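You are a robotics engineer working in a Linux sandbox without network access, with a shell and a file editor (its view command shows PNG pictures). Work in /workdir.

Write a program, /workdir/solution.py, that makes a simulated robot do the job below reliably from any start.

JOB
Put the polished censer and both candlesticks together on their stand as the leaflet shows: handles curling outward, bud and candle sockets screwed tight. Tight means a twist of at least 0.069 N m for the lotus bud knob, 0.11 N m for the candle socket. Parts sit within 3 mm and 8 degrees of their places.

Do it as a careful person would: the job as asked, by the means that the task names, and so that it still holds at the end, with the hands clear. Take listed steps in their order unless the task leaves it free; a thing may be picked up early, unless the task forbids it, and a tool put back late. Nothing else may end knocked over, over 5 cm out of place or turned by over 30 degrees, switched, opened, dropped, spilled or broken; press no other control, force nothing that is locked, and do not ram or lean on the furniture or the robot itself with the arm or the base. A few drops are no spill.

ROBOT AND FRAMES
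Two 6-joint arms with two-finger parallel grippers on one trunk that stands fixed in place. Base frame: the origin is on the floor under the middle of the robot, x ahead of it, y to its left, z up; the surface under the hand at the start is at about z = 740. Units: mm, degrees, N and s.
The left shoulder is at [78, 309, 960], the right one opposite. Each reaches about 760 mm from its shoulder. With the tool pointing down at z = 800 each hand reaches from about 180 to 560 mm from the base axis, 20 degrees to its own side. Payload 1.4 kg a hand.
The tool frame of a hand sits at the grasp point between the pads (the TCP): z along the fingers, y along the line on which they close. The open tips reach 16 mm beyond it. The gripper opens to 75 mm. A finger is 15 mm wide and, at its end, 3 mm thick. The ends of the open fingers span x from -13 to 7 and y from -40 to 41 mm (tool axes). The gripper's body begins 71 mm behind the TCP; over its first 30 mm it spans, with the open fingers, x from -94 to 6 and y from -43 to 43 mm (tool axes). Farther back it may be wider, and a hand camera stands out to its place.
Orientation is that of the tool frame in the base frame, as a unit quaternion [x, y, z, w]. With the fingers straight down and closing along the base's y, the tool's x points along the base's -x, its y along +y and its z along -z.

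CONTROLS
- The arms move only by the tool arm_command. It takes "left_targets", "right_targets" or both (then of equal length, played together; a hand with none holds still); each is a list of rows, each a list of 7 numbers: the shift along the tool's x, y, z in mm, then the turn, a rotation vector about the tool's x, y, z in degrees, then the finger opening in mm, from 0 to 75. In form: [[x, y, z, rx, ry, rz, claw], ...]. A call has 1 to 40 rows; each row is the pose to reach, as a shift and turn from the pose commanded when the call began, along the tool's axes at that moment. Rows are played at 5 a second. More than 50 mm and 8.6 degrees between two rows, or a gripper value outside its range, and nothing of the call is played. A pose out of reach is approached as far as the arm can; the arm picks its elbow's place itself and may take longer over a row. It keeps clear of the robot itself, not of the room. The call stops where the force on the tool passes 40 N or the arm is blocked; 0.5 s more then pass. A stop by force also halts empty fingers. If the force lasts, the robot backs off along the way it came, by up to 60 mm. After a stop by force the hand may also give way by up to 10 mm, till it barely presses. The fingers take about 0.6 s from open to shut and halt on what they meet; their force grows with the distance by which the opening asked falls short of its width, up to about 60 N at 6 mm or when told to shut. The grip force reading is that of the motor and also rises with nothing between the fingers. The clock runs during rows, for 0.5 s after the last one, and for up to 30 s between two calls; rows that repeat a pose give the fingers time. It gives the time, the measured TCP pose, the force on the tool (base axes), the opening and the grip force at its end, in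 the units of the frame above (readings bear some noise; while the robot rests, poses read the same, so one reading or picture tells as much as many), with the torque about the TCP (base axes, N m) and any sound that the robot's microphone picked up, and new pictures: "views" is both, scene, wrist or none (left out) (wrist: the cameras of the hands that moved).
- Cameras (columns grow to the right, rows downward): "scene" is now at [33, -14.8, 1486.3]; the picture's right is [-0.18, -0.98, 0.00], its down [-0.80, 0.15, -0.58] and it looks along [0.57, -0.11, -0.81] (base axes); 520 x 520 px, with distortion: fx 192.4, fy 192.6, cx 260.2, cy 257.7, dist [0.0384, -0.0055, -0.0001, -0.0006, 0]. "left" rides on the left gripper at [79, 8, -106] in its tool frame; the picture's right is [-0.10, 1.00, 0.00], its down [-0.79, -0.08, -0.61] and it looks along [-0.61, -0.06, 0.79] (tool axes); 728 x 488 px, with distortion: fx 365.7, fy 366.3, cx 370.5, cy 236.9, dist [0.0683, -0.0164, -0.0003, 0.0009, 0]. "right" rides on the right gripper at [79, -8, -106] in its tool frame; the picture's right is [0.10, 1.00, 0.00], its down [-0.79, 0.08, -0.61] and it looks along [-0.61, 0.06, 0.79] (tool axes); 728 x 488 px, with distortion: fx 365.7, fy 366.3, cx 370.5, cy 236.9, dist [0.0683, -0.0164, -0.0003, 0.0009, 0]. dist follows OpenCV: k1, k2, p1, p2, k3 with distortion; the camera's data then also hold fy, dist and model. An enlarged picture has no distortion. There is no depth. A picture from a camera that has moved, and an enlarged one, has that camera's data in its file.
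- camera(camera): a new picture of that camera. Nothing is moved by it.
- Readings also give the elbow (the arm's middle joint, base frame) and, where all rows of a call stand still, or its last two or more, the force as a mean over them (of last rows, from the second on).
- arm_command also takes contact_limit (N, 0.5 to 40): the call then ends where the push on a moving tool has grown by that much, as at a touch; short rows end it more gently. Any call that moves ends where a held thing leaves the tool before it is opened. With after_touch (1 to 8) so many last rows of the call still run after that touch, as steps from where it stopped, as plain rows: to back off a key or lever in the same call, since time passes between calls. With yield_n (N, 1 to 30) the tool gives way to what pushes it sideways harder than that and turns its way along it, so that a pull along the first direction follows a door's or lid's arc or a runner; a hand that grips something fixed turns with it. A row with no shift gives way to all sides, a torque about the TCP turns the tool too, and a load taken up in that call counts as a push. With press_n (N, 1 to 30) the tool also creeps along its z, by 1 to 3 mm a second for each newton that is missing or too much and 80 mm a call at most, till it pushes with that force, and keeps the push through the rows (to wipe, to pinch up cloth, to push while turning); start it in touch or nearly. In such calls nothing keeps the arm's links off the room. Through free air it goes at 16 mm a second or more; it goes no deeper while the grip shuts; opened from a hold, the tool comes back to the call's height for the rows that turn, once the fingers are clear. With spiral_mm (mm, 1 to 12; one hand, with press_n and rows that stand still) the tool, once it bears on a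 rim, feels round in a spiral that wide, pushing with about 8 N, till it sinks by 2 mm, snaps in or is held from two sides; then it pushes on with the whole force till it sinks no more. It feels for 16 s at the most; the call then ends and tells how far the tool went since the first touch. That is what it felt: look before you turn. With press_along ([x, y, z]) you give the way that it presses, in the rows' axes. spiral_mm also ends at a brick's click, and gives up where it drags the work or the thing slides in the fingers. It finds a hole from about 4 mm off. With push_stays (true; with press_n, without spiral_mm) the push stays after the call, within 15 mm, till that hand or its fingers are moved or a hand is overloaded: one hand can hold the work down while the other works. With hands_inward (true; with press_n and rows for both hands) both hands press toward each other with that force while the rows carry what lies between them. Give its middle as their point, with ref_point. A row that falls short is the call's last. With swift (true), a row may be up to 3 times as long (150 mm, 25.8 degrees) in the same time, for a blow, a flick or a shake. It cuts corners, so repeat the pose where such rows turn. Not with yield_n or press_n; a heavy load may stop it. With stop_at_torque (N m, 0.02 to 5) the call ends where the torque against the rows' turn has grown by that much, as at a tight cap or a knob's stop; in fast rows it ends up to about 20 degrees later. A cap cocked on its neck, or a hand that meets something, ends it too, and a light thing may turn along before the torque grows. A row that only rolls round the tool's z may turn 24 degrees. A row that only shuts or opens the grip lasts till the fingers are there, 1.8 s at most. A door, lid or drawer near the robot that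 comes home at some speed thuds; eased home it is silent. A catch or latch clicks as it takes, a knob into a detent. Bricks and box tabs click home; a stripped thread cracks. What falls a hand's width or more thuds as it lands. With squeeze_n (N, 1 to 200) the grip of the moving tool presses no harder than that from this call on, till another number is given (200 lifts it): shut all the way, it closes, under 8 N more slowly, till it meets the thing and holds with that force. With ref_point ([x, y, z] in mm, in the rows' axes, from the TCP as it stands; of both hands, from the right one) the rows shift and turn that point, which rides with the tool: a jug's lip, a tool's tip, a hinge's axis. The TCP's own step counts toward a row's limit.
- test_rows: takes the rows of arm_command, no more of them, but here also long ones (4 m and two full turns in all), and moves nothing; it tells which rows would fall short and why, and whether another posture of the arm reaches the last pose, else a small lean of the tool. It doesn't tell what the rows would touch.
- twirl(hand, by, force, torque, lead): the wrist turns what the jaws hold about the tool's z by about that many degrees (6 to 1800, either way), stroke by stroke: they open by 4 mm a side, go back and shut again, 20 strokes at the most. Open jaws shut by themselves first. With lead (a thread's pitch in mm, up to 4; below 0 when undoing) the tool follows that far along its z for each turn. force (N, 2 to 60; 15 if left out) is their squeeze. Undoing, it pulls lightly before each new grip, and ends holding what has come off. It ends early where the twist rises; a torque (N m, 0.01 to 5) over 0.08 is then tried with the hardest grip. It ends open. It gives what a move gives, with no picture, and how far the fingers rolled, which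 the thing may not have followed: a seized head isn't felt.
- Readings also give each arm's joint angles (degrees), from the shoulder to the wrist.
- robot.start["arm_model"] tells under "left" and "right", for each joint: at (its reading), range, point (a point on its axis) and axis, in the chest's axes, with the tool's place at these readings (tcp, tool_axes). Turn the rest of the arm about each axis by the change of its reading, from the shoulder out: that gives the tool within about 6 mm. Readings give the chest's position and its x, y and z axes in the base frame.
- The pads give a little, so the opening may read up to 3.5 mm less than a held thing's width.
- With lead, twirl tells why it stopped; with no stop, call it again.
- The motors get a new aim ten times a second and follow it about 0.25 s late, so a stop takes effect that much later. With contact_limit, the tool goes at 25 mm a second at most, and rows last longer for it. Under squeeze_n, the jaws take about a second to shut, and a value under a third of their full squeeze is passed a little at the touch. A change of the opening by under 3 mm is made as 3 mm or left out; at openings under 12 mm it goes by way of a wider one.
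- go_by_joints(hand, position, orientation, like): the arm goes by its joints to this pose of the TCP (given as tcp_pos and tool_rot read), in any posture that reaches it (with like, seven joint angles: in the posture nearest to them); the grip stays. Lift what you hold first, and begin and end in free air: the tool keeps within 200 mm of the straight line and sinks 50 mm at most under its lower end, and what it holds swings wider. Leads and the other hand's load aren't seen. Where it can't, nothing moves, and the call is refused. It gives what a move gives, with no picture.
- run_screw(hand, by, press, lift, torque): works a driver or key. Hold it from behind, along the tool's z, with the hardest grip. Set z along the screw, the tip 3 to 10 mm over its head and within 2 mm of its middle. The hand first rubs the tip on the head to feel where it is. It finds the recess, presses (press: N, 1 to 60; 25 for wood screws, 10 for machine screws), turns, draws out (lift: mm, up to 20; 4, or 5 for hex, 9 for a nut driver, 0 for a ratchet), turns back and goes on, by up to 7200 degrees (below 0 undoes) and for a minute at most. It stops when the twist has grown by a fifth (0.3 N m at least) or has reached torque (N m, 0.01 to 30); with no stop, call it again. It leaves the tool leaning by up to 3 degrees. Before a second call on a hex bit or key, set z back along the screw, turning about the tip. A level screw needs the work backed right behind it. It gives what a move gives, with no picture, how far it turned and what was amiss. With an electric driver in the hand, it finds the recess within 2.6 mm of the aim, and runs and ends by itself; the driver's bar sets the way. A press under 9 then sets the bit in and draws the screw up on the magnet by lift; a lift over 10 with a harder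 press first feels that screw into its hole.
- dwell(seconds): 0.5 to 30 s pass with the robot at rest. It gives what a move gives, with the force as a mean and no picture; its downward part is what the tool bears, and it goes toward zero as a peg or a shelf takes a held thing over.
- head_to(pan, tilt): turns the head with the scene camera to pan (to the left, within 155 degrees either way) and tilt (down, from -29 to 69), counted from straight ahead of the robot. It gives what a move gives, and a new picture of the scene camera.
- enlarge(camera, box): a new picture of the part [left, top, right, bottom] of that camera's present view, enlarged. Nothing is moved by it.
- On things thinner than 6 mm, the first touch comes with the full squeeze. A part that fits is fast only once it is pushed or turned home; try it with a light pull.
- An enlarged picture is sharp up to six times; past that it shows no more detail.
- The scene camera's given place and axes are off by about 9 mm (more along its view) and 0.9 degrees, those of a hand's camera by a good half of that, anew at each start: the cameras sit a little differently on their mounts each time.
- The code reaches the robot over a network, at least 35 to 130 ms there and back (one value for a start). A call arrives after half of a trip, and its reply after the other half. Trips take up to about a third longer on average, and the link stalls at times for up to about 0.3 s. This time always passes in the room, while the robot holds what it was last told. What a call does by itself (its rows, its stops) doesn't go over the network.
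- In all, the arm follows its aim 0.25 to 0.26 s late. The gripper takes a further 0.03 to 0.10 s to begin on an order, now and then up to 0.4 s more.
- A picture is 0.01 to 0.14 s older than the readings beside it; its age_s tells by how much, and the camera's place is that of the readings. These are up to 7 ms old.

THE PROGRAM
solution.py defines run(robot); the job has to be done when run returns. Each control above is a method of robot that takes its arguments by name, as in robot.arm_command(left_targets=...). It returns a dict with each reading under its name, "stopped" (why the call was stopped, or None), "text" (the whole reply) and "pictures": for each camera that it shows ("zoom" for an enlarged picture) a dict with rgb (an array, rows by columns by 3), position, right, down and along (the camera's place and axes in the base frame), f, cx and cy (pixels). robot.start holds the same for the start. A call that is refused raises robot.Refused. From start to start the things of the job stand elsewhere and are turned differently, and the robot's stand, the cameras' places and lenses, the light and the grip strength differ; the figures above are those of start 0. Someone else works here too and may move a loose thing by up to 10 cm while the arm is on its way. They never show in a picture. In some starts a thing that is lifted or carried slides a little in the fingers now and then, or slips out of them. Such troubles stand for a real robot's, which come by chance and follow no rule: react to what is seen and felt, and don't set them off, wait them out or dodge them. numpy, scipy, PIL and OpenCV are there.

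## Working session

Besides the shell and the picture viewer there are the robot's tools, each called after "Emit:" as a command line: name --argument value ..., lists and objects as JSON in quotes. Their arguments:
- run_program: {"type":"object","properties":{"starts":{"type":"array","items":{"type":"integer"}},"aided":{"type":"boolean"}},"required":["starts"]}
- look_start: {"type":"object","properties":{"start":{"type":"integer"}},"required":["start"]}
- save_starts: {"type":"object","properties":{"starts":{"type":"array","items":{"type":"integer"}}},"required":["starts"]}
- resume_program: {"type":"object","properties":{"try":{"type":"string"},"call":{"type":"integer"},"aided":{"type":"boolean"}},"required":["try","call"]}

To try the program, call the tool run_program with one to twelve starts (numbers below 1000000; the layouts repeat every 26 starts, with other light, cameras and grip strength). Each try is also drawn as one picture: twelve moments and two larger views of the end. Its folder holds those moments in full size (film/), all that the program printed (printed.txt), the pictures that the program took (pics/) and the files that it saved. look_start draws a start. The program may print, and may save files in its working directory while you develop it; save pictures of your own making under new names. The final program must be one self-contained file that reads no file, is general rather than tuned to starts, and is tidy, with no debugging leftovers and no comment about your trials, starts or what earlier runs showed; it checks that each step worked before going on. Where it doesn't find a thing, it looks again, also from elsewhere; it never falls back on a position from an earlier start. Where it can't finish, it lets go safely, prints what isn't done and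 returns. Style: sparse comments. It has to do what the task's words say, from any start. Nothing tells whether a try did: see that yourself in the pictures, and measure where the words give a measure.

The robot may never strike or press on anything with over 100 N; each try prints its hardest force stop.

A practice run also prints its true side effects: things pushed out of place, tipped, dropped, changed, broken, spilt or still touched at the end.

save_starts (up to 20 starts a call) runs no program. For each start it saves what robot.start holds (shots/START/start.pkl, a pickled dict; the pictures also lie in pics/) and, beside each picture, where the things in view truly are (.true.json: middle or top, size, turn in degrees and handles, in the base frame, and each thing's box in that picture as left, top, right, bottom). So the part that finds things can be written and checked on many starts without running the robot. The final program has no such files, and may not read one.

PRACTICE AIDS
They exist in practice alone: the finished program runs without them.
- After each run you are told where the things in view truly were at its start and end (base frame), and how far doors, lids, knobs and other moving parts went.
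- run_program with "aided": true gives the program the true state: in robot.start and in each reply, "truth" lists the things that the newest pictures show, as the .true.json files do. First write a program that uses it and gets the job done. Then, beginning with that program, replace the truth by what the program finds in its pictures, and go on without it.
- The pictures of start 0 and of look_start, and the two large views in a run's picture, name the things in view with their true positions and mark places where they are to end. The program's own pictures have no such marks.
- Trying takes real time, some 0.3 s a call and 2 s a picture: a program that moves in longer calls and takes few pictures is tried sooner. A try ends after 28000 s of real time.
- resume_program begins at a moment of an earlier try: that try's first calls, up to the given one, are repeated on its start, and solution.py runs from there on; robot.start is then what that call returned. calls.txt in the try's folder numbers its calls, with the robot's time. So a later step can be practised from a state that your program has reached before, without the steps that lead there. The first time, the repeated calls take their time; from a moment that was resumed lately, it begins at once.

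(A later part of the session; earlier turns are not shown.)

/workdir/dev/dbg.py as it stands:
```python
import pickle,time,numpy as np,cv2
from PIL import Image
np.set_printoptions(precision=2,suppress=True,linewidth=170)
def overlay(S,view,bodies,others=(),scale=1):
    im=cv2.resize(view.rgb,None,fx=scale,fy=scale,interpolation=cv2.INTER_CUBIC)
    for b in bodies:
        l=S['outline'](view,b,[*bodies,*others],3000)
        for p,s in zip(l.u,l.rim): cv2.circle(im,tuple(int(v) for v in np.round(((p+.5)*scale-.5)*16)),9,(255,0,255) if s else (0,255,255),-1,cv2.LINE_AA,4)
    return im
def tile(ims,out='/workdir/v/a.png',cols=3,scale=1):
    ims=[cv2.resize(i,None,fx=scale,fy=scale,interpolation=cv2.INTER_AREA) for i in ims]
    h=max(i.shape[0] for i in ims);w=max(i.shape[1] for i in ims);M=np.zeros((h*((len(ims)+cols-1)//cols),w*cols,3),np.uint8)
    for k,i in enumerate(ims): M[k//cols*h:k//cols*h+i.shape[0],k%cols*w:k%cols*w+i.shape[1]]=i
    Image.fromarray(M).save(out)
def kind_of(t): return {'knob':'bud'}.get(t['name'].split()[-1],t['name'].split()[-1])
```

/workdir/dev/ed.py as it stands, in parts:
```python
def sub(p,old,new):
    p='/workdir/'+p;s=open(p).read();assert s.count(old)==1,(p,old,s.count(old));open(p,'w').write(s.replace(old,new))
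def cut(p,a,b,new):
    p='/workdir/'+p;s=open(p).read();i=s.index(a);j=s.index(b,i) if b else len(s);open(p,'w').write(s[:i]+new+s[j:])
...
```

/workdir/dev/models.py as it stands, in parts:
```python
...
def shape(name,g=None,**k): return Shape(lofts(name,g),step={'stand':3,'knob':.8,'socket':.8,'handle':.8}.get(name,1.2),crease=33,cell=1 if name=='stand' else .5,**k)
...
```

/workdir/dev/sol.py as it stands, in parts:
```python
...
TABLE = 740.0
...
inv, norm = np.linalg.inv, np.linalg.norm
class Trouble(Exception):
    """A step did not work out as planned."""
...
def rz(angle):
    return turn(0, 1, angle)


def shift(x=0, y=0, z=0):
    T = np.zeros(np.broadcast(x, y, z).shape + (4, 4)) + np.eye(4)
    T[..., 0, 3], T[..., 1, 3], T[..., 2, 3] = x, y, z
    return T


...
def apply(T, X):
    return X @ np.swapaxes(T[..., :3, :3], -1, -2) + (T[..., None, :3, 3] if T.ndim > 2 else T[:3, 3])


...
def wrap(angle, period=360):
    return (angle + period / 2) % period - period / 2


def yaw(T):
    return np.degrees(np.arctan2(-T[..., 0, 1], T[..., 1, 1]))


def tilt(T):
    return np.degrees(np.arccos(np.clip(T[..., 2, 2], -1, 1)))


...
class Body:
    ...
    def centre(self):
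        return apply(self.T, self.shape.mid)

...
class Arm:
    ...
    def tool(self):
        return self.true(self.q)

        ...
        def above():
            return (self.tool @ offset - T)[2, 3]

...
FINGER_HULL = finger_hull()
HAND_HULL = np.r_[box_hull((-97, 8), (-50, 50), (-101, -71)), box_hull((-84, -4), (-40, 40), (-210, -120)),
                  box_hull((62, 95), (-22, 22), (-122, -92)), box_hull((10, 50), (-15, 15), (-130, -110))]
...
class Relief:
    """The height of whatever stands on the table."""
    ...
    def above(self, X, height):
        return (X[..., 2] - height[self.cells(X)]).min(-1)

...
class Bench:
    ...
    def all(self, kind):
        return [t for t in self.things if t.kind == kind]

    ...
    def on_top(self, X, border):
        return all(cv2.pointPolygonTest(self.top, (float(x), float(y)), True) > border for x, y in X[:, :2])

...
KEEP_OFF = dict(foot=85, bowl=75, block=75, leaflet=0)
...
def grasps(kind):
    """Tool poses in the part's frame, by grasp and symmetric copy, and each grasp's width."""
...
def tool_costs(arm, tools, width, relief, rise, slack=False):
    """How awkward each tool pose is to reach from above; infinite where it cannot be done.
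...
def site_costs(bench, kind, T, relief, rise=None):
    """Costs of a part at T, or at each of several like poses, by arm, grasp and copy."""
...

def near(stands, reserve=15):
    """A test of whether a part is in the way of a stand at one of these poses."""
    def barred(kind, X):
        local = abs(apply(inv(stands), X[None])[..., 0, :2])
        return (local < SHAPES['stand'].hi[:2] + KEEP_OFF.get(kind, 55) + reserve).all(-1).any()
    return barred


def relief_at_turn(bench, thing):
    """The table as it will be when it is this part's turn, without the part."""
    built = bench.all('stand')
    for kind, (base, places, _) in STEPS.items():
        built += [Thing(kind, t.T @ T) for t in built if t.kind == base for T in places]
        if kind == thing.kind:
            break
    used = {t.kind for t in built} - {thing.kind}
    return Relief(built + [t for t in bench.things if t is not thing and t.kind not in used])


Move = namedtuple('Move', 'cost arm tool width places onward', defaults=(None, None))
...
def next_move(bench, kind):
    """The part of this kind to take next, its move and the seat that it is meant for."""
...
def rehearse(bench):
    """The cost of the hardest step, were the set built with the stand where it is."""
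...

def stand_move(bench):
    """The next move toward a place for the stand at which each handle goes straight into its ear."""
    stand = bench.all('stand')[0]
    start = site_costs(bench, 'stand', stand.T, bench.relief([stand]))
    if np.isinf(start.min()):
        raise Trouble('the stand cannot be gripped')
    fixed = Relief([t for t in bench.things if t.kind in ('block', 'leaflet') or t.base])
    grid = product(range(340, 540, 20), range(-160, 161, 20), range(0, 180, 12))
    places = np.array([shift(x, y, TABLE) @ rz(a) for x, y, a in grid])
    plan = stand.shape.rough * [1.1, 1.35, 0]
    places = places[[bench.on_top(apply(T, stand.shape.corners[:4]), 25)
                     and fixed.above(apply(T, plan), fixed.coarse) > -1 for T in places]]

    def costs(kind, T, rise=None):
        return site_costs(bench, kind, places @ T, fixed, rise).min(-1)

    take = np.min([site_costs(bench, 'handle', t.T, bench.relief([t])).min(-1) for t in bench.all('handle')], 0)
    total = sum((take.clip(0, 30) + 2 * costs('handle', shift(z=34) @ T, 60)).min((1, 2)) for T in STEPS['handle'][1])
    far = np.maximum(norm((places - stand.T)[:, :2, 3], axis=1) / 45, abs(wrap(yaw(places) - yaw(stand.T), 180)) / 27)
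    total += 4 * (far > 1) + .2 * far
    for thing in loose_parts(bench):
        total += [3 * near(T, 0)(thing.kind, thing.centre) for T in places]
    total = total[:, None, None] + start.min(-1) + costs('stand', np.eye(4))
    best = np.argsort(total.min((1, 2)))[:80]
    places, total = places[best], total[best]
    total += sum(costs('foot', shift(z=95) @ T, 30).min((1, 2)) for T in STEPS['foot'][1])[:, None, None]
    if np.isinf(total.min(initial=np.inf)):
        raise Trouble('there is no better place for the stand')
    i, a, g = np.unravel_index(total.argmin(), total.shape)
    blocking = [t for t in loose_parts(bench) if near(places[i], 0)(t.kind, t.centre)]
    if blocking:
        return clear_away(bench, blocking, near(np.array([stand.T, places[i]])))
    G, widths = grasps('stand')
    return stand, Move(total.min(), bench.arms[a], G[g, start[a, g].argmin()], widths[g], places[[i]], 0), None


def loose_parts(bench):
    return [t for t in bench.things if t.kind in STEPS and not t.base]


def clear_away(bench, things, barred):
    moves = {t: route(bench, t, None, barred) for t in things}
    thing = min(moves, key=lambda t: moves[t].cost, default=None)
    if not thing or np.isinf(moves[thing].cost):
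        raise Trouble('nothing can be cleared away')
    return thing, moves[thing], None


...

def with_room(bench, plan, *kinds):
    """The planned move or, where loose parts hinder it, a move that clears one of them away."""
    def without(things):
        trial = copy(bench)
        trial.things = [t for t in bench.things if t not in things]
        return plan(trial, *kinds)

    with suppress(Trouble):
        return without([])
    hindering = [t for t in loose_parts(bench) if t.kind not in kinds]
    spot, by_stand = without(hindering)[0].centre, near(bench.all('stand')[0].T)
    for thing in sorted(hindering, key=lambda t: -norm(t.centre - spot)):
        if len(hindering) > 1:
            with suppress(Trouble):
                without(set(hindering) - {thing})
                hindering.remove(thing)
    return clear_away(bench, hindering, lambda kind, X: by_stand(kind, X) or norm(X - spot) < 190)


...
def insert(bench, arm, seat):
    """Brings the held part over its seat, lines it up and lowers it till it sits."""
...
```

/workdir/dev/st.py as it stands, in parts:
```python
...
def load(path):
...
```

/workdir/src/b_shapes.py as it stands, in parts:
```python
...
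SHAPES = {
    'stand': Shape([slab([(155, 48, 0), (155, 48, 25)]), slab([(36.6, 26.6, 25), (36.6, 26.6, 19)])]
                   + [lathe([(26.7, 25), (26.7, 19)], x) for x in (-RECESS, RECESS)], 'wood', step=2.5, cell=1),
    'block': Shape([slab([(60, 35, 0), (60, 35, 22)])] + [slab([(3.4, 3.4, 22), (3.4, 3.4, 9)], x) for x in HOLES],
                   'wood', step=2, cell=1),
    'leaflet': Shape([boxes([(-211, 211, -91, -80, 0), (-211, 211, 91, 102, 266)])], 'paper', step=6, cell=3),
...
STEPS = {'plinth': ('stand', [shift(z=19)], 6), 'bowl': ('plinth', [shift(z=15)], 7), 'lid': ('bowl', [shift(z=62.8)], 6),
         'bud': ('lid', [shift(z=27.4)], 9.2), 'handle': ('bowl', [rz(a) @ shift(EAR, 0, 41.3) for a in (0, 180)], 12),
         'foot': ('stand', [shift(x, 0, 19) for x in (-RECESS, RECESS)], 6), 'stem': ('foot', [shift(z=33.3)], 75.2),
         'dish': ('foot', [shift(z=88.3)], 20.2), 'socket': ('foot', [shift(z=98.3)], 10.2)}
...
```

```bash
cd /workdir && cat src/g_job.py src/h_run.py
```

```text
# ---------------------------------------------------------------- handling parts

# The least turn that takes each thread home, and the most that the arm's friction adds to the torque read, in N m.
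THREAD, FREE_TWIST = dict(bud=2300, socket=1550), .12
# Where to try next for a seat, along the direction that the hand's camera sees worst.
DITHER = (0, 0, 1.4, -1.4, 2.8, -2.8)


def expect(bench, arm, thing, view):
    """Makes sure that the picture shows the thing where it should be, or else looks for it afresh."""
    if not (view.trusted and (present(thing) or thing.base and thing.base.home and present(thing, .3))):
        bench.forget(thing)
        bench.things += find(view, bench.things, arm.bodies())
        raise Trouble(f'the {thing.kind} is not where it was')


def grip(bench, thing, move):
    arm, kind = move.arm, thing.kind
    rise = headroom(kind, thing.T)

    def grasp(sought=None):
        expect(bench, arm, thing, bench.look(arm, sought))
        return thing.T @ move.tool

    arm.opening = min(move.width + SPARE, 75)
    bench.travel(arm, arm.solve(shift(z=rise) @ thing.T @ move.tool))
    bench.slide(arm, shift(z=7) @ grasp(thing))
    T = grasp()
    arm.line_up(T @ shift(*PAD), shift(*PAD), 1, 2)
    arm.lower(T, np.eye(4))
    T = grasp()
    arm.fingers(0)
    note('picked', kind, between(T, arm.tool), arm.gap, move.width)
    if not -5 < arm.gap - move.width < 4.5:
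        bench.forget(thing)
        raise Trouble(f'the {kind} is not between the fingers')
    off = between(shift(*PAD), inv(arm.tool) @ T @ shift(*PAD))
    arm.grip = arm.gripped = slipped(off[0], off[2], off[4]) @ inv(move.tool)


def lift(bench, arm, thing):
    arm.held, thing.base = thing, None
    thing.lifts += 1
    bench.withdraw(arm, 30)
    check_held(bench, arm, bench.look(arm))
    arm.gripped = arm.grip


def check_held(bench, arm, view):
    if arm.gap < 2 or not bench.look_at_held(arm, view):
        raise Trouble(f'the {arm.held.kind} has left the fingers')


def release(bench, arm, rise):
    arm.held = None
    arm.rest(2)
    arm.fingers(arm.gap + SPARE)
    bench.withdraw(arm, rise)


def best_turn(bench, arm, T, rise, turning=False):
    """The symmetric copy of the held part's goal pose that suits the arm best."""
    thing = arm.held
    poses = T @ symmetries(thing.kind)
    costs = tool_costs(arm, poses @ inv(arm.grip), arm.gap, bench.relief(), rise, True)
    costs = for_turning(costs) if turning else costs
    if np.isinf(costs.min()):
        raise Trouble(f'the {thing.kind} cannot be put there as it is held')
    return poses[costs.argmin()]


def insert(bench, arm, seat):
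    """Brings the held part over its seat, lines it up and lowers it till it sits."""
    thing, base, depth = arm.held, seat.base, seat.depth
    place = inv(base.T) @ best_turn(bench, arm, seat.pose, depth + 25, thing.kind in SCREWED)
    entry = 5.5 if depth > 11 else 4

    def goal(height):
        return shift(z=height) @ base.T @ place

    def measure():
        view = bench.look(arm)
        if not (view.trusted and any(present(t) for t in bench.things if t.chain()[-1] is base.chain()[-1])):
            raise Trouble(f'the {base.kind} is not where it was')
        check_held(bench, arm, view)

    def height():
        return (arm.tool @ arm.grip - goal(0))[2, 3]

    def line_up(aside):
        for _ in range(3):
            measure()
            note('over', between(goal(depth), arm.tool @ arm.grip))
            before = arm.tool @ arm.grip
            arm.line_up(shift(*aside) @ goal(depth), arm.grip, .35, 5 if thing.kind in ROUND else .4)
            if norm(between(before, arm.tool @ arm.grip)[:3]) < 1.5:
                break

    bench.travel(arm, arm.solve(goal(depth + 25) @ inv(arm.grip)))
    measure()
    for dither in DITHER:
        aside = dither * unit(np.cross(arm.tool[:3, 1], (0, 0, 1)))
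        bench.slide(arm, shift(*aside) @ goal(depth + 6) @ inv(arm.grip), 5)
        line_up(aside)
        # The bowl tips if one of its ears is pressed.
        arm.lower(goal(depth - entry), arm.grip, 1 if thing.kind == 'handle' else 2)
        note('entry', between(goal(depth), arm.tool @ arm.grip))
        measure()
        note('entry', between(goal(depth), arm.tool @ arm.grip))
        if height() < depth - entry + 2:
            if thing.kind in SCREWED:
                break
            bench.slide(arm, shift(*aside) @ goal(-2) @ inv(arm.grip), 4)
            arm.lower(goal(-3), arm.grip, 1)
            note('seated', between(goal(0), arm.tool @ arm.grip))
            if height() < 2:
                break
            if thing.kind == 'handle' and height() < 7:
                # A peg that jams aslant rights itself when it is let go.
                arm.fingers(arm.gap + 6)
                arm.fingers(0)
                arm.lower(goal(0), arm.grip, 0)
                break
        bench.slide(arm, goal(depth + 20) @ inv(arm.grip))
        arm.sync()
    else:
        raise Trouble(f'the {thing.kind} does not go in')
    thing.T, thing.base = goal(0), base


def screw(bench, arm, thing):
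    """Turns the gripped part home in strokes, pressing down so that its base takes up the twist."""
    arm.held, width = None, arm.gap
    angles = np.arange(-77, 78, 7)
    tools = thing.T @ shift(z=1) @ rz(angles) @ inv(arm.grip)
    blocked = np.isinf(tool_costs(arm, tools, width, bench.relief([thing]), 6, True))
    first, last = angles[blocked & (angles < -1)].max(initial=-99), angles[blocked & (angles > 1)].min(initial=99)
    angles, tools = (x[(angles > first) & (angles < last)] for x in (angles, tools))
    if np.ptp(angles) < 30:
        raise Trouble(f'there is no room to turn the {thing.kind}')
    back = arm.solve(tools)
    push = min(20, 68 / norm(between(fk(arm.hand, arm.q), fk(arm.hand, arm.q + arm.pushing(arm.q)))[:3]))
    arm.follow(arm.solve(shift(z=3) @ tools[angles < 1][::-1]), 3)
    limit = max(thing.turned, THREAD[thing.kind]) + 1200
    while thing.turned < limit:
        arm.fingers(width + SPARE + 2, 2)
        arm.follow(np.r_[back[:-1:2], back[[-1, -1]]], swift=True)
        arm.fingers(0, 3)
        if abs(arm.gap - width) > 3:
            bench.forget(thing)
            raise Trouble(f'the {thing.kind} has come off its thread')
        note('regrip', between(tools[-1], arm.tool).round(1))
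        stroke = np.r_[back[[-1]], back[::-1], back[:1]]
        arm.follow(stroke, np.minimum(np.arange(1, len(stroke) + 1) / 3, 1) * push)
        thing.twists.append(arm.reply[f'{arm.hand}_torque'][2])
        thing.turned += np.ptp(angles)
        note('twist', len(thing.twists), round(thing.turned), push, thing.twists[-1], arm.reply[arm.hand + '_force'][2], between(tools[0], arm.tool)[:3].round(1))
        arm.follow(np.array([arm.q] * 3), np.array([2, 1, 0]) * push / 3)
        gained = np.array(thing.twists[-2:]) - min(np.median(thing.twists), FREE_TWIST)
        if thing.turned > THREAD[thing.kind] and gained.min() > .08 and gained.mean() > .11:
            return
    raise Trouble(f'the {thing.kind} does not come tight')


def set_down(bench, arm, places, onward=0):
    """Sets the held part down at the best of these places."""
    thing = arm.held
    tools, costs = landings(arm, thing.kind, arm.grip, arm.gap, places, bench.relief(), True)
    costs += np.reshape(onward, (-1, 1, 1))
    if np.isinf(costs.min(initial=np.inf)):
        raise Trouble(f'the {thing.kind} cannot be set down as it is held')
    i, j, k = np.unravel_index(costs.argmin(), costs.shape)
    T = tools[i, j, k]
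    bench.travel(arm, arm.solve(shift(z=25) @ T))
    bench.look(arm)
    bench.slide(arm, shift(z=5) @ T, 6)
    arm.lower(shift(z=-1.5) @ T, np.eye(4))
    note('set down', between(T, arm.tool), k, costs.min(), places[i][:3, 3])
    centre = apply(arm.tool @ arm.grip, thing.shape.mid * [1, 1, .5])
    thing.T = shift(*(centre - apply(places[i], thing.shape.mid * [1, 1, .5]))[:2]) @ places[i]
    release(bench, arm, headroom(thing.kind, thing.T))


def put_away(bench, arm):
    """Puts the held part where it stands safely."""
    kind, relief = arm.held.kind, bench.relief()
    if kind == 'handle':
        seats = [s for s in handle_stations(bench.things) if occupant(bench.things, s) is None]
        costs = [tool_costs(arm, s.pose[None] @ inv(arm.grip), arm.gap, relief, 37, True)[0] for s in seats]
        if min(costs, default=np.inf) < np.inf:
            with suppress(Trouble):
                insert(bench, arm, seats[np.argmin(costs)])
                return release(bench, arm, 50)
    barred = near(np.array([t.T for t in bench.all('stand') if t is not arm.held]).reshape(-1, 4, 4))
    for lying in (True, False) if kind == 'handle' else (False, True)[:1 + (kind in LAID)]:
        with suppress(Trouble):
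            places = free_places(bench, kind, relief, barred, lying)
            return set_down(bench, arm, places, norm(places[:, :2, 3] - arm.tool[:2, 3], axis=1) / 100)


def carry_out(bench, thing, move, seat):
    arm, kind = move.arm, thing.kind
    note('bring', kind, arm.hand, move.cost, thing.centre, move.places is not None)
    on_thread = kind in SCREWED and thing.base
    grip(bench, thing, move)
    if not on_thread:
        lift(bench, arm, thing)
        if isinstance(move.places, np.ndarray):
            set_down(bench, arm, move.places, move.onward)
            if kind == 'stand':
                bench.survey()
            return
        insert(bench, arm, move.places or seat)
    if kind in SCREWED:
        screw(bench, arm, thing)
    thing.home = move.places is None
    release(bench, arm, headroom(kind, thing.T))
    if not (bench.look(arm).trusted and present(thing, .4)):
        bench.survey()
    note('DONE', kind, thing.score, thing.contrast, truth_of(kind))
# ---------------------------------------------------------------- the job

HARD = 6


def unfinished(bench):
    """The kinds of part that are not yet in place, in the leaflet's order."""
    return [kind for kind in STEPS if sum(t.home for t in bench.all(kind)) < NEEDED[kind]]


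def let_go(bench, arm):
    """Leaves the hand open, empty and raised."""
    thing = arm.held
    if thing:
        arm.rest(4)
        if arm.gap > 2:
            with suppress(Trouble):
                bench.withdraw(arm, 30)
                put_away(bench, arm)
        if arm.held:
            thing.T = arm.tool @ arm.grip
            bench.forget(thing)
    if arm.opening == 0:
        release(bench, arm, 40)


def choose(bench, kind):
    """The next move toward having the parts of this kind in place."""
    for absent in bench.missing('stand', 'block', *STEPS):
        if absent in ('stand', kind) or not bench.setbacks and kind == 'plinth':
            bench.hunt(absent)
    if kind == 'plinth' and bench.all('stand')[0].lifts < 4 and rehearse(bench) > HARD:
        with suppress(Trouble):
            return with_room(bench, stand_move)
    with suppress(Trouble):
        later = [t for t in hemmed_in(bench) if t.kind != kind or NEEDED[kind] > 1]
        return clear_away(bench, later, near(bench.all('stand')[0].T))
    return with_room(bench, next_move, kind)


def recover(bench):
    """Empties the hands and looks afresh."""
    for arm in bench.arms:
        arm.sync()
    for arm in bench.arms:
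        let_go(bench, arm)
    bench.survey()


def assemble(bench):
    moves = record = 0
    while unfinished(bench) and bench.setbacks < 8 and moves < 25:
        moves += 1
        try:
            carry_out(bench, *choose(bench, unfinished(bench)[0]))
            if not unfinished(bench):
                bench.survey()
        except Trouble as why:
            print(why)
            note('TROUBLE', why, truth_of((unfinished(bench) or ['bud'])[0]))
            bench.setbacks += 1
            for _ in range(3):
                with suppress(Trouble):
                    recover(bench)
                    break
        if sum(t.home for t in bench.things) > record:
            moves, record, bench.setbacks = 0, sum(t.home for t in bench.things), 0
        note(bench)


def run(robot):
    bench = Bench(robot)
    try:
        for arm in bench.arms:
            arm.sync()
        bench.survey()
        for arm in bench.arms:
            bench.calibrate(arm)
        assemble(bench)
    except (Trouble, robot.Refused) as why:
        print(why)
        with suppress(Trouble, robot.Refused):
            recover(bench)
    print('Not in place: ' + ', '.join(unfinished(bench)) if unfinished(bench) else 'The set is assembled.')
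```

```bash
cd /workdir && cat dev/t_c.py dev/st.py dev/hooks.py build.py dev/ed.py && ls dev runs | head -120
```

```text
import sys,time;sys.path.insert(0,'/workdir/dev')
from st import *
import sol;sol.note=lambda *a:None
for f,kind in (('037_start11/state_1.pkl','plinth'),('037_start11/state_2.pkl','bowl'),('037_start11/state_4.pkl','bud'),('037_start0/state_1.pkl','plinth'),('037_start12/state_2.pkl','bowl'),('037_start12/state_9.pkl','stem')):
    try: b=load('/workdir/runs/'+f)
    except FileNotFoundError: print('no',f);continue
    b.setbacks=0
    t0=time.time();print(f,[(t.kind,t.centre.round()) for t in hemmed_in(b)],round(time.time()-t0,1))
    try:
        t,m,s=choose(b,kind);print('  ',t.kind,t.centre.round(),m.arm.hand,round(m.cost,1),None if m.places is None else m.places[0][:3,3],round(time.time()-t0,1))
    except Trouble as e: print('  ',e,round(time.time()-t0,1))
import sys;sys.path.insert(0,'/workdir/dev')
from sol import *
import sol,pickle,time
np.set_printoptions(precision=2,suppress=True,linewidth=200)
sol.note=lambda *a:None
def load(path):
    d=pickle.load(open(path,'rb'));b=Bench.__new__(Bench);vars(b).update(d['bench']);b.robot=None
    b.things=[Thing(k,T) for k,T,_,_ in d['things']]
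    for t,(_,_,i,x) in zip(b.things,d['things']): t.base=None if i is None else b.things[i];vars(t).update(x)
    b.arms=[]
    for x in d['arms']:
        a=Arm.__new__(Arm);vars(a).update(x);a.held=None if a.held is None else b.things[a.held];b.arms.append(a)
    return b
# ---- dev hooks
import sys,pickle,time,os
sys.path.insert(0,'/workdir/dev')
from PIL import Image
np.set_printoptions(precision=2,suppress=True,linewidth=200)
class _Rec:
    def __init__(s,robot): s._r=robot;s.start=robot.start;s.Refused=robot.Refused;s.n=0;s.last=robot.start;s.truth=robot.start.get('truth');s.t=0
    def __getattr__(s,name):
        def f(**k):
            r=getattr(s._r,name)(**k);s.n+=1;s.last=r;s.t=r.get('time',s.t)
            if r.get('truth'): s.truth=r['truth']
            for l in r['text'].split('\n'):
                if any(w in l.lower() for w in('sound','heard','click','thud','crack','short','slid')): note('TEXT',l[:200])
            return r
        return f
_R=None;_log=open('log.txt','w',buffering=1)
_homes=[1]
def note(*a):
    if isinstance(a[0],Bench):
        n=sum(t.home for t in a[0].things)
        if n!=_homes[0] or not os.path.exists('state_1.pkl'): _homes[0]=n;save_state(a[0],n)
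        return
    print(f'[{_R.n} {_R.t:.0f}s c{time.process_time():.0f}]',*[f'{x:.2f}' if isinstance(x,float) else x for x in a],file=_log)
def _kind(t): return {'knob':'bud'}.get(t['name'].split()[-1],t['name'].split()[-1])
def truth_of(kind): return [(t['centre'],t['yaw'],t['tilt']) for t in _R.truth or () if _kind(t)==kind]
def _overlay(view,bodies,others,name):
    im=view.rgb.copy()
    for b in bodies:
        l=outline(view,b,[*bodies,*others],1500)
        for p in l.u[::2]: cv2.circle(im,tuple(int(v) for v in np.round(p*16)),7,(255,0,255),-1,cv2.LINE_AA,4)
    Image.fromarray(im).save(name,quality=90)
_look=Bench.look
def _look2(self,arm,focus=None):
    T0=arm.tool;v=_look(self,arm,focus);seen=[t for t in self.things if t.seen>0 and t is not arm.held and t.kind!='leaflet']
    note('look',arm.hand,v.trusted,'d',between(T0,arm.tool).round(1),' '.join(f'{t.kind[:4]}{t.score:.2f}/{t.contrast:.1f}' for t in seen if t.seen>150))
    _overlay(v,seen,arm.bodies()+([arm.held] if arm.held else []),f'o{_R.n:04d}.jpg')
    return v
Bench.look=_look2
_held=Bench.look_at_held
def _offset(t):
    c=[x for x in _R.truth or () if _kind(x)==t.kind]
    if not c: return None,None
    x=min(c,key=lambda x:norm(t.centre-x['centre']));return t.centre-x['centre'],x['tilt']
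def _held2(self,arm,v):
    g=arm.gripped;t=arm.held
    if t.kind in('bud','socket','handle'): pickle.dump(dict(rgb=v.rgb,f=v.f,c=v.c,T=v.T,things=[(t.kind,t.T) for t in self.things if t is not arm.held],kind=t.kind,tool=arm.tool,q=arm.q,gap=arm.gap,grip=arm.gripped,hand=arm.hand,truth=_R.truth),open(f'held{_R.n:04d}.pkl','wb'))
    ok=_held(self,arm,v)
    d,tl=_offset(t);ref=[o for o in (_offset(x)[0] for x in self.things if x is not t and x.seen>100 and x.kind!='leaflet' and x.score>.45) if o is not None]
    err=((d-np.median(ref,0))@arm.tool[:3,:3]).round(1) if d is not None and ref else None
    note('held',t.kind,'SLID' if g is not arm.gripped else '',f'gap {arm.gap} err(tool axes)',err,'tilt',round(float(tilt(t.T))),tl)
    _overlay(v,[x for x in self.things if (x.seen>0 or x is t) and x.kind!='leaflet'],arm.bodies(),f'o{_R.n:04d}.jpg')
    return ok
Bench.look_at_held=_held2
def record(robot):
    global _R
    _R=_Rec(robot);return _R
def save_state(bench,name):
    ts=bench.things
    d=dict(n=_R.n,things=[(t.kind,t.T,ts.index(t.base) if t.base else None,{k:v for k,v in vars(t).items() if k in('home','turned','twists','lifts')}) for t in ts],
           arms=[{k:(ts.index(v) if isinstance(v,Thing) else v) for k,v in vars(a).items() if k not in('robot','reply')} for a in bench.arms],
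           bench={k:v for k,v in vars(bench).items() if k not in('robot','things','arms')})
    pickle.dump(d,open(f'state_{name}.pkl','wb'));note('STATE',name)
def load_state(robot,path):
    d=pickle.load(open(path,'rb'));_R.n=d['n'];b=Bench.__new__(Bench);vars(b).update(d['bench']);b.robot=robot
    b.things=[Thing(k,T) for k,T,_,_ in d['things']]
    for t,(_,_,i,x) in zip(b.things,d['things']): t.base=None if i is None else b.things[i];vars(t).update(x)
    b.arms=[]
    for x in d['arms']:
        a=Arm.__new__(Arm);vars(a).update(x);a.robot=robot;a.held=None if a.held is None else b.things[a.held];b.arms.append(a)
    return b
_play=Arm.play;_pl=open('plays.pkl','wb')
def _play2(self,aims,*a,**k):
    q0,a0=self.q,self.aim
    try: _play(self,aims,*a,**k)
    finally:
        pickle.dump(dict(n=_R.n,hand=self.hand,q0=q0,a0=a0,aims=np.array(aims),q=self.q,held=self.held and self.held.kind,grip=self.grip,by=[sys._getframe(i).f_code.co_name for i in(1,2,3)],tag=getattr(self,'tag',None),force=self.reply[self.hand+'_force'],torque=self.reply[self.hand+'_torque'],gap=self.gap),_pl);_pl.flush()
Arm.play=_play2

_survey=Bench.survey
def _survey2(self,*a,**k):
    before=list(self.things);v=_survey(self,*a,**k);_overlay(v,self.things,[],f's{_R.n:04d}.jpg')
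    note('survey gone',[(t.kind,round(t.score,2),round(t.contrast,2)) for t in before if t not in self.things],'new',[t.kind[:4] for t in self.things if t not in before],'missing',list((NEEDED-Counter(t.kind for t in self.things)).elements()))
    return v
Bench.survey=_survey2

_run=run
def run(robot): _run(record(robot))
import glob,sys,re
def source(): return '\n\n'.join(open(f).read() for f in sorted(glob.glob('/workdir/src/*.py')))
if __name__=='__main__':
    s=source();open('/workdir/dev/sol.py','w').write(s)
    if sys.argv[1:]==['final']: open('/workdir/solution.py','w').write(re.sub(r'(?m)^ *note\(.*\n','',s))
    elif sys.argv[1:]: open('/workdir/solution.py','w').write(s+'\n\n'+open('/workdir/dev/hooks.py').read()+'\n\n'+open(f'/workdir/dev/{sys.argv[1]}.py').read())
def sub(p,old,new):
    p='/workdir/'+p;s=open(p).read();assert s.count(old)==1,(p,old,s.count(old));open(p,'w').write(s.replace(old,new))
def cut(p,a,b,new):
    p='/workdir/'+p;s=open(p).read();i=s.index(a);j=s.index(b,i) if b else len(s);open(p,'w').write(s[:i]+new+s[j:])
A,S,V,D,W,P,J,H=['src/'+f+'.py' for f in 'a_base b_shapes c_vision d_arm e_world f_plan g_job h_run'.split()];K='dev/hooks.py'
dev:
__pycache__
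armfit.py
armfit2.py
armfit3.py
ba.out
ba.py
calcams.pkl
calcams.py
campose.py
cams.pkl
chk.py
dbg.py
ed.py
finger.json
fingerfit.py
geom.json
hand.py
hooks.py
ins.py
kin.py
layouts.py
models.py
mosaic.py
mosaics.pkl
plays.py
plot.py
show.py
sol.py
st.py
survey_fit.py
t_body.py
t_c.py
t_cal.py
t_cliff.py
t_drift.py
t_drift2.py
t_far.py
t_find.py
t_fr.py
t_fr2.py
t_h.py
t_held.py
t_hv.py
t_hv2.py
t_hv3.py
t_hv4.py
t_leaf.py
t_lie.py
t_lie2.py
t_mask.py
t_pl.py
t_reach.py
t_reh.py
t_route.py
t_s2.py
t_seats.py
t_slip.py
t_stable.py
t_stand.py
views.pkl
vis.py
x1.py
x2.py
x3.py
x4.py
x5.py
x6.py

runs:
002_start0
004_start1
005_start1
006_start1
007_start2
008_start2
009_start2
010_start2
011_start2
012_start2
013_start4
014_start15
015_start11
016_start0
016_start10
016_start12
016_start14
016_start3
016_start5
016_start7
016_start9
017_start10
017_start14
017_start3
017_start9
018_start3
019_start3
019_start9
020_start9
021_start9
022_start14
023_start10
023_start14
023_start3
023_start9
024_start14
024_start9
025_start14
025_start9
026_start9
027_start9
028_start9
029_start9
030_start9
031_start9
032_start9
033_start11
033_start12
033_start14
033_start9
```

```bash
cd /workdir && python build.py x1 && cat > dev/t_d.py <<'EOF'
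import sys,time;sys.path.insert(0,'/workdir/dev')
from st import *
import sol,cProfile,pstats
b=load('/workdir/runs/037_start0/state_1.pkl');b.setbacks=0
for t in b.things: print(t.kind,t.centre.round(),round(float(yaw(t.T))),round(float(tilt(t.T))),t.lifts)
t0=time.time();print(rehearse(b),time.time()-t0)
pr=cProfile.Profile();pr.enable()
try: r=stand_move(b);print(r[0].kind,r[1].cost)
except Trouble as e: print(e)
pr.disable();print(time.time()-t0)
pstats.Stats(pr).sort_stats('cumtime').print_stats(18)
EOF
OPENBLAS_NUM_THREADS=1 python dev/t_d.py; ls runs/037_start0 | grep -v jpg
```

```text
leaflet [867.  69. 873.] -99 0 0
stand [637. -36. 752.] 83 0 0
block [610. 239. 751.] 88 0 0
handle [620. 211. 779.] -2 0 0
handle [622. 267. 779.] -2 0 0
dish [ 644. -311.  746.] 0 0 0
bowl [ 576. -450.  774.] 91 0 0
foot [477. -92. 794.] 0 0 1
stem [496. 258. 768.] -1 0 0
lid [504.  70. 758.] 0 0 0
socket [501. 139. 752.] -171 87 0
plinth [410. 319. 751.] 6 0 0
socket [ 432. -253.  752.] -97 87 0
dish [388. 224. 747.] 0 0 0
foot [ 387. -478.  794.] 0 0 0
stem [ 347. -178.  768.] 0 0 0
bud [361.  13. 750.] 30 90 0
inf 0.3498039245605469
the stand cannot be gripped
0.37247538566589355
         2894 function calls in 0.023 seconds

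   Ordered by: cumulative time
   List reduced from 140 to 18 due to restriction <18>

   ncalls  tottime  percall  cumtime  percall filename:lineno(function)
        1    0.000    0.000    0.023    0.023 /workdir/dev/sol.py:1427(stand_move)
        1    0.000    0.000    0.018    0.018 /workdir/dev/sol.py:939(relief)
        1    0.001    0.001    0.018    0.018 /workdir/dev/sol.py:897(__init__)
       16    0.007    0.000    0.007    0.000 {method 'at' of 'numpy.ufunc' objects}
        2    0.007    0.003    0.007    0.003 {dilate}
        1    0.000    0.000    0.004    0.004 /workdir/dev/sol.py:1270(site_costs)
        2    0.000    0.000    0.003    0.001 /workdir/dev/sol.py:1239(tool_costs)
       24    0.001    0.000    0.003    0.000 /workdir/dev/sol.py:908(cells)
        1    0.000    0.000    0.002    0.002 /workdir/dev/sol.py:1210(grasps)
       27    0.000    0.000    0.001    0.000 {method 'clip' of 'numpy.ndarray' objects}
        2    0.000    0.000    0.001    0.000 /workdir/dev/sol.py:715(solve)
       79    0.001    0.000    0.001    0.000 /workdir/dev/sol.py:30(turn)
       58    0.001    0.000    0.001    0.000 /workdir/dev/sol.py:62(apply)
        8    0.000    0.000    0.001    0.000 /workdir/dev/sol.py:1254(<genexpr>)
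        6    0.000    0.000    0.001    0.000 /workdir/dev/sol.py:915(under_fingers)
        8    0.000    0.000    0.001    0.000 /workdir/dev/sol.py:912(above)
        2    0.000    0.000    0.000    0.000 /workdir/dev/sol.py:886(clear_of_robot)


calls.txt
film
film.png
log.txt
pics
plays.pkl
printed.txt
solution.py
state_1.pkl
```

```bash
cd /workdir && cat > /tmp/e.py <<'EOF'
import sys;sys.path.insert(0,'/workdir/dev')
from ed import *
cut(P,'def near(stands','def relief_at_turn','''def near(stands, reserve=15, tools=np.zeros((0, 4, 4))):
    """A test of whether a part is in the way of a stand, or of the hand, at one of these poses."""
    hull = apply(tools, np.r_[HAND_HULL, FINGER_HULL + (0, 37, 0), FINGER_HULL - (0, 41, 0)]).reshape(-1, 3)

    def barred(kind, X):
        local, size = abs(apply(inv(stands), X[None])[..., 0, :2]), SHAPES[kind].hi
        low = hull[hull[:, 2] < TABLE + size[2] + 10 + reserve]
        return ((local < SHAPES['stand'].hi[:2] + KEEP_OFF.get(kind, 55) + reserve).all(-1).any()
                or (norm((low - X)[:, :2], axis=1) < size[0] + 20 + reserve).any())
    return barred


''')
cut(P,'def stand_move','def loose_parts','''def stand_move(bench):
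    """The next move toward a place for the stand at which each handle goes straight into its ear."""
    stand, loose = bench.all('stand')[0], loose_parts(bench)
    fixed, relief = bench.relief([stand, *loose]), bench.relief([stand])
    grid = product(range(340, 540, 20), range(-160, 161, 20), range(0, 180, 12))
    places = np.array([shift(x, y, TABLE) @ rz(a) for x, y, a in grid])
    plan = stand.shape.rough * [1.1, 1.35, 0]
    places = places[[bench.on_top(apply(T, stand.shape.corners[:4]), 25)
                     and fixed.above(apply(T, plan), fixed.coarse) > -1 for T in places]]

    def costs(kind, T, rise=None):
        return site_costs(bench, kind, places @ T, fixed, rise).min(-1)

    def holding(T):
        return np.minimum(site_costs(bench, 'stand', T, relief), site_costs(bench, 'stand', T, fixed) + 3)

    take = np.min([site_costs(bench, 'handle', t.T, bench.relief([t, *loose])).min(-1) for t in bench.all('handle')], 0)
    total = sum((take.clip(0, 30) + 2 * costs('handle', shift(z=34) @ T, 60)).min((1, 2)) for T in STEPS['handle'][1])
    far = np.maximum(norm((places - stand.T)[:, :2, 3], axis=1) / 45, abs(wrap(yaw(places) - yaw(stand.T), 180)) / 27)
    total += 4 * (far > 1) + .2 * far + [3 * sum(near(T, 0)(t.kind, t.centre) for t in loose) for T in places]
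    best, start = np.argsort(total)[:150], holding(stand.T)
    places, total = places[best], total[best]
    total += sum(costs('foot', shift(z=95) @ T, 30).min((1, 2)) for T in STEPS['foot'][1])
    end = holding(places)
    total = total[:, None, None] + start.min(-1) + end.min(-1)
    if np.isinf(total.min(initial=np.inf)):
        raise Trouble('there is no better place for the stand')
    i, a, g = np.unravel_index(total.argmin(), total.shape)
    (G, widths), stands = grasps('stand'), np.array([stand.T, places[i]])
    tools = G[g, [start[a, g].argmin(), end[i, a, g].argmin()]]
    blocking = [t for t in loose if near(places[i], 0)(t.kind, t.centre)
                or np.isinf(tool_costs(bench.arms[a], stands @ tools, widths[g], Relief([t]), 25)).any()]
    if blocking:
        return clear_away(bench, blocking, near(stands, tools=stands @ tools))
    return stand, Move(total.min(), bench.arms[a], tools[0], widths[g], places[[i]], 0), None


''')
cut(P,'def with_room',None,'''def with_room(bench, kind):
    """The next move for this kind of part or, where loose parts hinder it, a move that clears one of them away."""
    def without(things):
        trial = copy(bench)
        trial.things = [t for t in bench.things if t not in things]
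        return next_move(trial, kind)

    with suppress(Trouble):
        return without([])
    hindering = [t for t in loose_parts(bench) if t.kind != kind]
    wanted, move, _ = without(hindering)
    for thing in sorted(hindering, key=lambda t: -norm(t.centre - wanted.centre)):
        if len(hindering) > 1:
            with suppress(Trouble):
                move = without(set(hindering) - {thing})[1]
                hindering.remove(thing)
    return clear_away(bench, hindering, near(bench.all('stand')[0].T, 40, wanted.T @ move.tool[None]))
''')
sub(H,"return with_room(bench, stand_move)","return stand_move(bench)")
sub(H,"return with_room(bench, next_move, kind)","return with_room(bench, kind)")
EOF
python /tmp/e.py && python build.py x1 && OPENBLAS_NUM_THREADS=1 python dev/t_c.py; cat dev/layouts.py dev/t_stand.py dev/t_find.py
```

```text
no 037_start11/state_1.pkl
037_start11/state_2.pkl [('bud', array([534.,  -7., 750.]))] 0.5
   bud [534.  -7. 750.] right 17.9 [583.68 172.1  750.7 ] 4.1
037_start11/state_4.pkl [] 0.4
   no bud is within reach 6.7
037_start0/state_1.pkl [] 0.4
   plinth [410. 319. 751.] left 5.4 [390. 390. 740.] 18.2
037_start12/state_2.pkl [] 0.3
   bowl [ 485. -529.  774.] right 0.8 None 0.7
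037_start12/state_9.pkl [] 0.2
   stem [ 336. -282.  768.] right 0.1 None 0.6
from sol import *
from dbg import *
import types,glob,json
def bench_of(s):
    st=pickle.load(open(f'/workdir/shots/{s}/start.pkl','rb'));B=Bench(types.SimpleNamespace(start=st))
    tr=[]
    for f in sorted(glob.glob(f'/workdir/shots/{s}/pics/*.true.json')):
        d=json.load(open(f));d=d if isinstance(d,list) else d.get('things',d)
        for t in d:
            if not any(t['name']==u['name'] and norm(np.subtract(t['centre'],u['centre']))<3 for u in tr): tr.append(t)
    for t in tr:
        k=kind_of(t)
        if k not in SHAPES: continue
        R=rz(t['yaw'])
        if k in('bud','socket'): R=rz(t['yaw']+180)@FALLEN[k][0]
        T=shift(*t['centre'])@R@shift(*-SHAPES[k].mid)
        B.things.append(Thing(k,resting(k,T,750 if k=='handle' else TABLE)))
    return B
if __name__=='__main__':
  for s in range(16):
    B=bench_of(s);st=B.all('stand')[0];msg=''
    for t in B.things:
        if t.kind in GRASPS:
            c=site_costs(B,t.kind,t.T,B.relief([t])).min()
            if c>5: msg+=f' {t.kind}{t.centre[:2].round()}:{c:.0f}'
    print(s,'stand',st.centre[:2],round(yaw(st.T)),'missing',list((NEEDED-Counter(t.kind for t in B.things)).elements()),msg)
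import sys;sys.path.insert(0,'/workdir/dev')
from layouts import *
for s in map(int,sys.argv[1:]):
    B=bench_of(s);B.top=np.array([(215,-600),(900,-600),(900,600),(215,600)],np.float32);st=B.all('stand')[0]
    if not B.all('block'):
        a,b=B.all('handle');B.things.append(Thing('block',shift(*(a.T+b.T)[:2,3]/2,TABLE)@rz(yaw(a.T)+90)))
    for h in B.all('handle'): h.base=B.all('block')[0]
    t0=time.time();msg=f'{s} {st.centre[:2].round()} {yaw(st.T):.0f}'
    for i in range(5):
        c=rehearse(B);msg+=f' | rehearse {c:.1f}'
        if c<=6: break
        try:
            t,m,_=with_room(B,stand_move);P=m.places[np.argmin(m.onward)] if t is not st else m.places[0]
            msg+=f' {t.kind}-> {P[:2,3].round()} {yaw(P):.0f} {m.arm.hand} {m.cost:.1f}';t.T=P
        except Trouble as e: msg+=str(e);break
    print(msg,f'{time.time()-t0:.0f}s')
import time;t=time.time()
from sol import *
from dbg import *
print('import',time.time()-t)
M=pickle.load(open('mosaics.pkl','rb'));ims=[]
for s,(m,truth) in M.items():
    t=time.time();v=View(m);T=find(v,[]);t=time.time()-t
    print(s,f'{t:.1f}s missing',dict(NEEDED-Counter(b.kind for b in T)),' '.join(f'{b.kind[:4]}{b.rating:.2f}'+''.join(f'({k[:3]}{r:.2f})' for k,r in getattr(b,'alt',{}).items() if k!=b.kind and r>b.rating-.25) for b in T))
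    for b in T: b.cov=level_cov(15,5);b.base=None
    fit(v,[b for b in T if b.kind!='leaflet'],camera=spread([6,6,9,.9,.9,.9]),reach=(8,4,3,3))
    A,B=[],[];msg=''
    for tr in truth:
        c=[b for b in T if b.kind==kind_of(tr)]
        if not c: continue
        b=min(c,key=lambda b:norm(b.centre-tr['centre']));A.append(b.centre[:2]);B.append(tr['centre'][:2])
        if b.kind not in ROUND or tr['tilt']>45: msg+=f" {b.kind[:4]} {wrap(yaw(b.T)-tr['yaw'],360 if b.kind in('handle','bud','socket') else 180):.0f}"
    A,B=np.array(A),np.array(B);a=(A-A.mean(0))@[1,1j];b=(B-B.mean(0))@[1,1j];k=(a.conj()@b)/(a.conj()@a)
    print('   off',(A-B).mean(0),'rot %.2f scale %.4f'%(np.degrees(np.angle(k)),abs(k)),'res',abs(a*k/abs(k)-b).round(1),msg)
    ims.append(overlay(globals(),v,T))
```

```bash
cd /workdir && sed -i 's/with_room(B,stand_move)/stand_move(B)/; s/for i in range(5)/for i in range(8)/; s/^from layouts import \*/from layouts import *\nimport sol;sol.note=lambda *a:None/' dev/t_stand.py && cd dev && export OPENBLAS_NUM_THREADS=1 && (timeout 560 python t_stand.py 0 3 12 11 > /tmp/a.txt 2>&1 & timeout 560 python t_stand.py 2 5 13 7 > /tmp/b.txt 2>&1; wait; cat /tmp/a.txt /tmp/b.txt)
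```

```text
0 [634. -49.] -97 | rehearse inf lid-> [420. -60.] -0 left 5.6 | rehearse inf dish-> [510. 330.] -0 left 5.7 | rehearse inf bud-> [ 390. -150.] -0 left 12.4 | rehearse inf stand-> [340. 100.] 72 left 14.1 | rehearse 0.2 64s
3 [ 561. -100.] 74 | rehearse inf lid-> [ 330. -270.] -0 right 5.9 | rehearse inf stand-> [420.   0.] 24 right 11.3 | rehearse 1.0 24s
12 [526.   2.] 179 | rehearse inf stand-> [400.  20.] 48 left 7.4 | rehearse 0.3 13s
11 [424.  -4.] -90 | rehearse 1.9 0s
2 [455.  53.] -92 | rehearse inf foot-> [300. 180.] -0 left 5.3 | rehearse inf bud-> [ 300. -150.] -0 right 15.0 | rehearse inf stand-> [420.  60.] 72 left 5.4 | rehearse 0.2 56s
5 [ 611. -115.] 85 | rehearse inf lid-> [450. -30.] -0 right 5.3 | rehearse inf foot-> [480. 330.] -0 left 6.0 | rehearse inf stand-> [340.  60.] 72 right 12.0 | rehearse 0.2 57s
13 [527. -19.] 68 | rehearse inf plinth-> [ 330. -390.] -30 right 6.5 | rehearse inf socket-> [360. 150.] -0 left 11.7 | rehearse inf stand-> [420.  40.] 36 left 9.6 | rehearse 0.6 42s
7 [458. -95.] -135 | rehearse inf stand-> [500. -80.] 24 left 63.0 | rehearse inf stand-> [500. -80.] 24 left 62.8 | rehearse inf stand-> [500. -80.] 24 left 62.8 | rehearse inf stand-> [500. -80.] 24 left 62.8 | rehearse inf stand-> [500. -80.] 24 left 62.8 | rehearse inf stand-> [500. -80.] 24 left 62.8 | rehearse inf stand-> [500. -80.] 24 left 62.8 | rehearse inf stand-> [500. -80.] 24 left 62.8 99s
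```

```bash
cd /workdir/dev && export OPENBLAS_NUM_THREADS=1 && timeout 560 python t_find.py 2>&1 | cut -c1-260; ls ../runs/037_start14 | tr '\n' ' '; tail -15 ../runs/037_start14/log.txt | cut -c1-220
```

```text
import 0.9024055004119873
0 3.6s missing {} leaf1.20 stan1.15 bloc1.09 hand1.11 hand1.07 dish1.23 bowl1.18 foot1.03 stem1.12 lid1.20 sock1.15 plin1.20 sock1.13 dish1.29 foot1.08 stem1.16 bud1.08
   off [ 1.93 13.64] rot -0.25 scale 0.9970 res [0.5 1.5 0.9 0.5 1.  1.2 1.4 1.5 1.  2.9 1.3 0.5 0.6 0.3 0.6]  stan 1 plin 1 bowl 1 hand 2 hand 1 bud -179 sock 179 sock 180
3 3.4s missing {} leaf1.24 stan1.29 bloc1.17 hand1.08 hand1.04 bowl1.22 dish1.26 foot1.09 foot1.04 sock1.17 dish1.30 sock1.24 bud1.20 stem1.18 lid1.27 plin1.28 stem1.18
   off [-12.33  -4.99] rot -0.38 scale 0.9975 res [0.4 0.2 0.4 0.5 1.1 2.1 1.1 0.9 0.5 1.3 0.9 0.7 1.3 0.8 0.8 0.5]  stan -0 plin -0 bowl 1 hand 2 hand 2 bud -178 sock -180 sock -180 bloc 0
5 3.1s missing {} leaf1.21 stan1.17 bloc1.16 hand1.07 hand1.04 stem1.19 bowl1.19 sock1.22 stem1.13 sock1.22 plin1.27 bud1.20 dish1.32 dish1.24 foot1.11 lid1.22 foot1.01
   off [ 20.93 -12.49] rot 0.65 scale 0.9969 res [0.7 0.7 0.9 0.7 1.8 1.  0.5 0.5 1.6 1.2 2.3 1.  0.5 0.4 1.  1.2]  stan -1 plin -0 bowl -1 hand 2 hand 2 bud -180 sock 180 sock 178 bloc -1
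7 3.5s missing {} leaf0.83 bloc1.10 stan1.29 hand1.13 hand1.09 sock1.18 stem1.13 dish1.29 dish1.27 foot1.06 lid1.20 bud1.15 plin1.21 bowl1.20 stem1.14 sock1.17 foot1.05
   off [2.1  4.02] rot 0.20 scale 0.9957 res [ 1.5  0.6  2.6  1.9  0.2  1.2  2.4  0.3  0.6  2.8  0.9  1.2  1.1  1.3  1.6 10.7]  stan -0 plin -0 bowl -0 hand 2 hand 3 bud -178 sock -180 sock -180 leaf -1
9 3.6s missing {} leaf1.04 bloc1.10 stan1.23 hand1.07 hand1.02 stem1.07 plin1.17 dish1.19 bud1.15 foot1.02 stem1.14 lid1.14 dish1.30 bowl1.17 foot1.02 sock1.08 sock1.20
   off [-18.62   6.46] rot -0.04 scale 0.9983 res [0.5 1.  0.8 0.7 1.  1.2 1.6 0.9 0.9 1.1 0.8 0.6 0.7 1.1 1.2 0.5]  stan -0 plin -0 bowl -0 hand 2 hand 2 bud 180 sock 180 sock -179 bloc -0
10 3.6s missing {} leaf0.97 bloc1.04 stan1.30 hand1.07 hand1.07 lid1.22 dish1.27 foot1.02 foot1.11 stem1.13 bowl1.21 stem1.17 bud1.10 plin1.27 dish1.27 sock1.11 sock1.15
   off [9.43 0.46] rot -0.32 scale 0.9974 res [0.1 0.7 0.7 0.3 0.5 1.5 0.3 0.5 1.  1.6 1.1 0.1 0.8 0.8 0.2 1.1]  stan 1 plin 1 bowl 0 hand 2 hand 3 bud 177 sock -180 sock -180 bloc 0
12 3.6s missing {} leaf1.34 stan1.22 bloc1.02 hand1.05 hand1.01 foot1.02 plin1.18 stem1.12 bowl1.16 bud1.20 sock1.07 foot1.01 dish1.24 dish1.27 sock1.08 lid1.19 stem1.14
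   off [-5.63  2.92] rot 0.29 scale 0.9970 res [0.3 0.4 1.  0.7 1.2 1.1 0.6 0.7 1.3 0.7 1.6 1.3 1.5 1.8 0.9 1.3]  stan -0 plin -1 bowl -1 hand 1 hand 2 bud 177 sock 179 sock 179 bloc -0
14 3.2s missing {} leaf1.23 bloc1.18 stan1.32 hand1.06 hand1.05 sock1.24 dish1.31 foot1.06 dish1.31 stem1.19 foot1.11 bud1.23 sock1.17 bowl1.22 stem1.19 plin1.26 lid1.26
   off [23.21  3.72] rot -0.04 scale 0.9957 res [0.6 0.8 1.4 1.1 1.5 1.8 1.2 2.5 1.4 1.5 0.9 0.4 1.8 0.7 1.9 1.2]  stan -0 plin 1 bowl 0 hand 2 hand 2 bud -179 sock -180 sock -179 bloc 0
calls.txt film film.png log.txt o0019.jpg o0022.jpg o0025.jpg o0028.jpg o0034.jpg o0037.jpg o0040.jpg o0043.jpg o0048.jpg o0050.jpg o0055.jpg o0058.jpg o0061.jpg o0063.jpg o0074.jpg o0081.jpg o0088.jpg o0093.jpg o0095.jpg o0099.jpg o0102.jpg o0123.jpg o0139.jpg o0155.jpg o0171.jpg o0187.jpg o0203.jpg o0219.jpg pics plays.pkl printed.txt s0015.jpg s0120.jpg s0136.jpg s0152.jpg s0168.jpg s0184.jpg s0200.jpg s0216.jpg s0232.jpg solution.py state_2.pkl [200 221s c29] inspect plinth 1124 0.74 0.72 0.76 [-0.1 -0.1  0.3 -0.4 -0.2  0.2]
[200 221s c30] survey gone [] new [] missing []
[200 221s c30] STATE 2
[200 221s c30] bring bowl right 1.63 [ 342.8  -250.24  774.36] False
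[203 226s c30] look right True d [0.2 0.7 0.2 0.1 0.1 0.1] stan0.79/0.3 foot0.79/0.8 bowl0.25/0.4
[203 226s c30] TROUBLE the bowl is not where it was [([330.0, -258.0, 772.0], 53.0, 62)]
[216 234s c31] inspect plinth 1124 0.75 0.71 0.76 [-0.1 -0.1  0.2 -0.3 -0.2  0.1]
[216 234s c32] survey gone [] new [] missing []
[216 234s c32] STATE 2
[216 234s c32] bring bowl right 1.32 [ 343.64 -249.51  774.34] False
[219 240s c32] look right True d [ 0.1 -0.3 -0.4  0.  -0.  -0. ] stan0.69/0.6 dish0.67/0.6 stem0.78/0.9 foot0.78/0.9 bowl0.23/0.5
[219 240s c32] TROUBLE the bowl is not where it was [([330.0, -258.0, 772.0], 53.0, 62)]
[232 247s c33] inspect plinth 1124 0.74 0.74 0.75 [-0.1 -0.   0.4 -0.5 -0.2 -0. ]
[232 247s c34] survey gone [('bowl', np.float64(0.3), np.float64(0.45))] new ['bowl'] missing []
[232 247s c34] STATE 2
```

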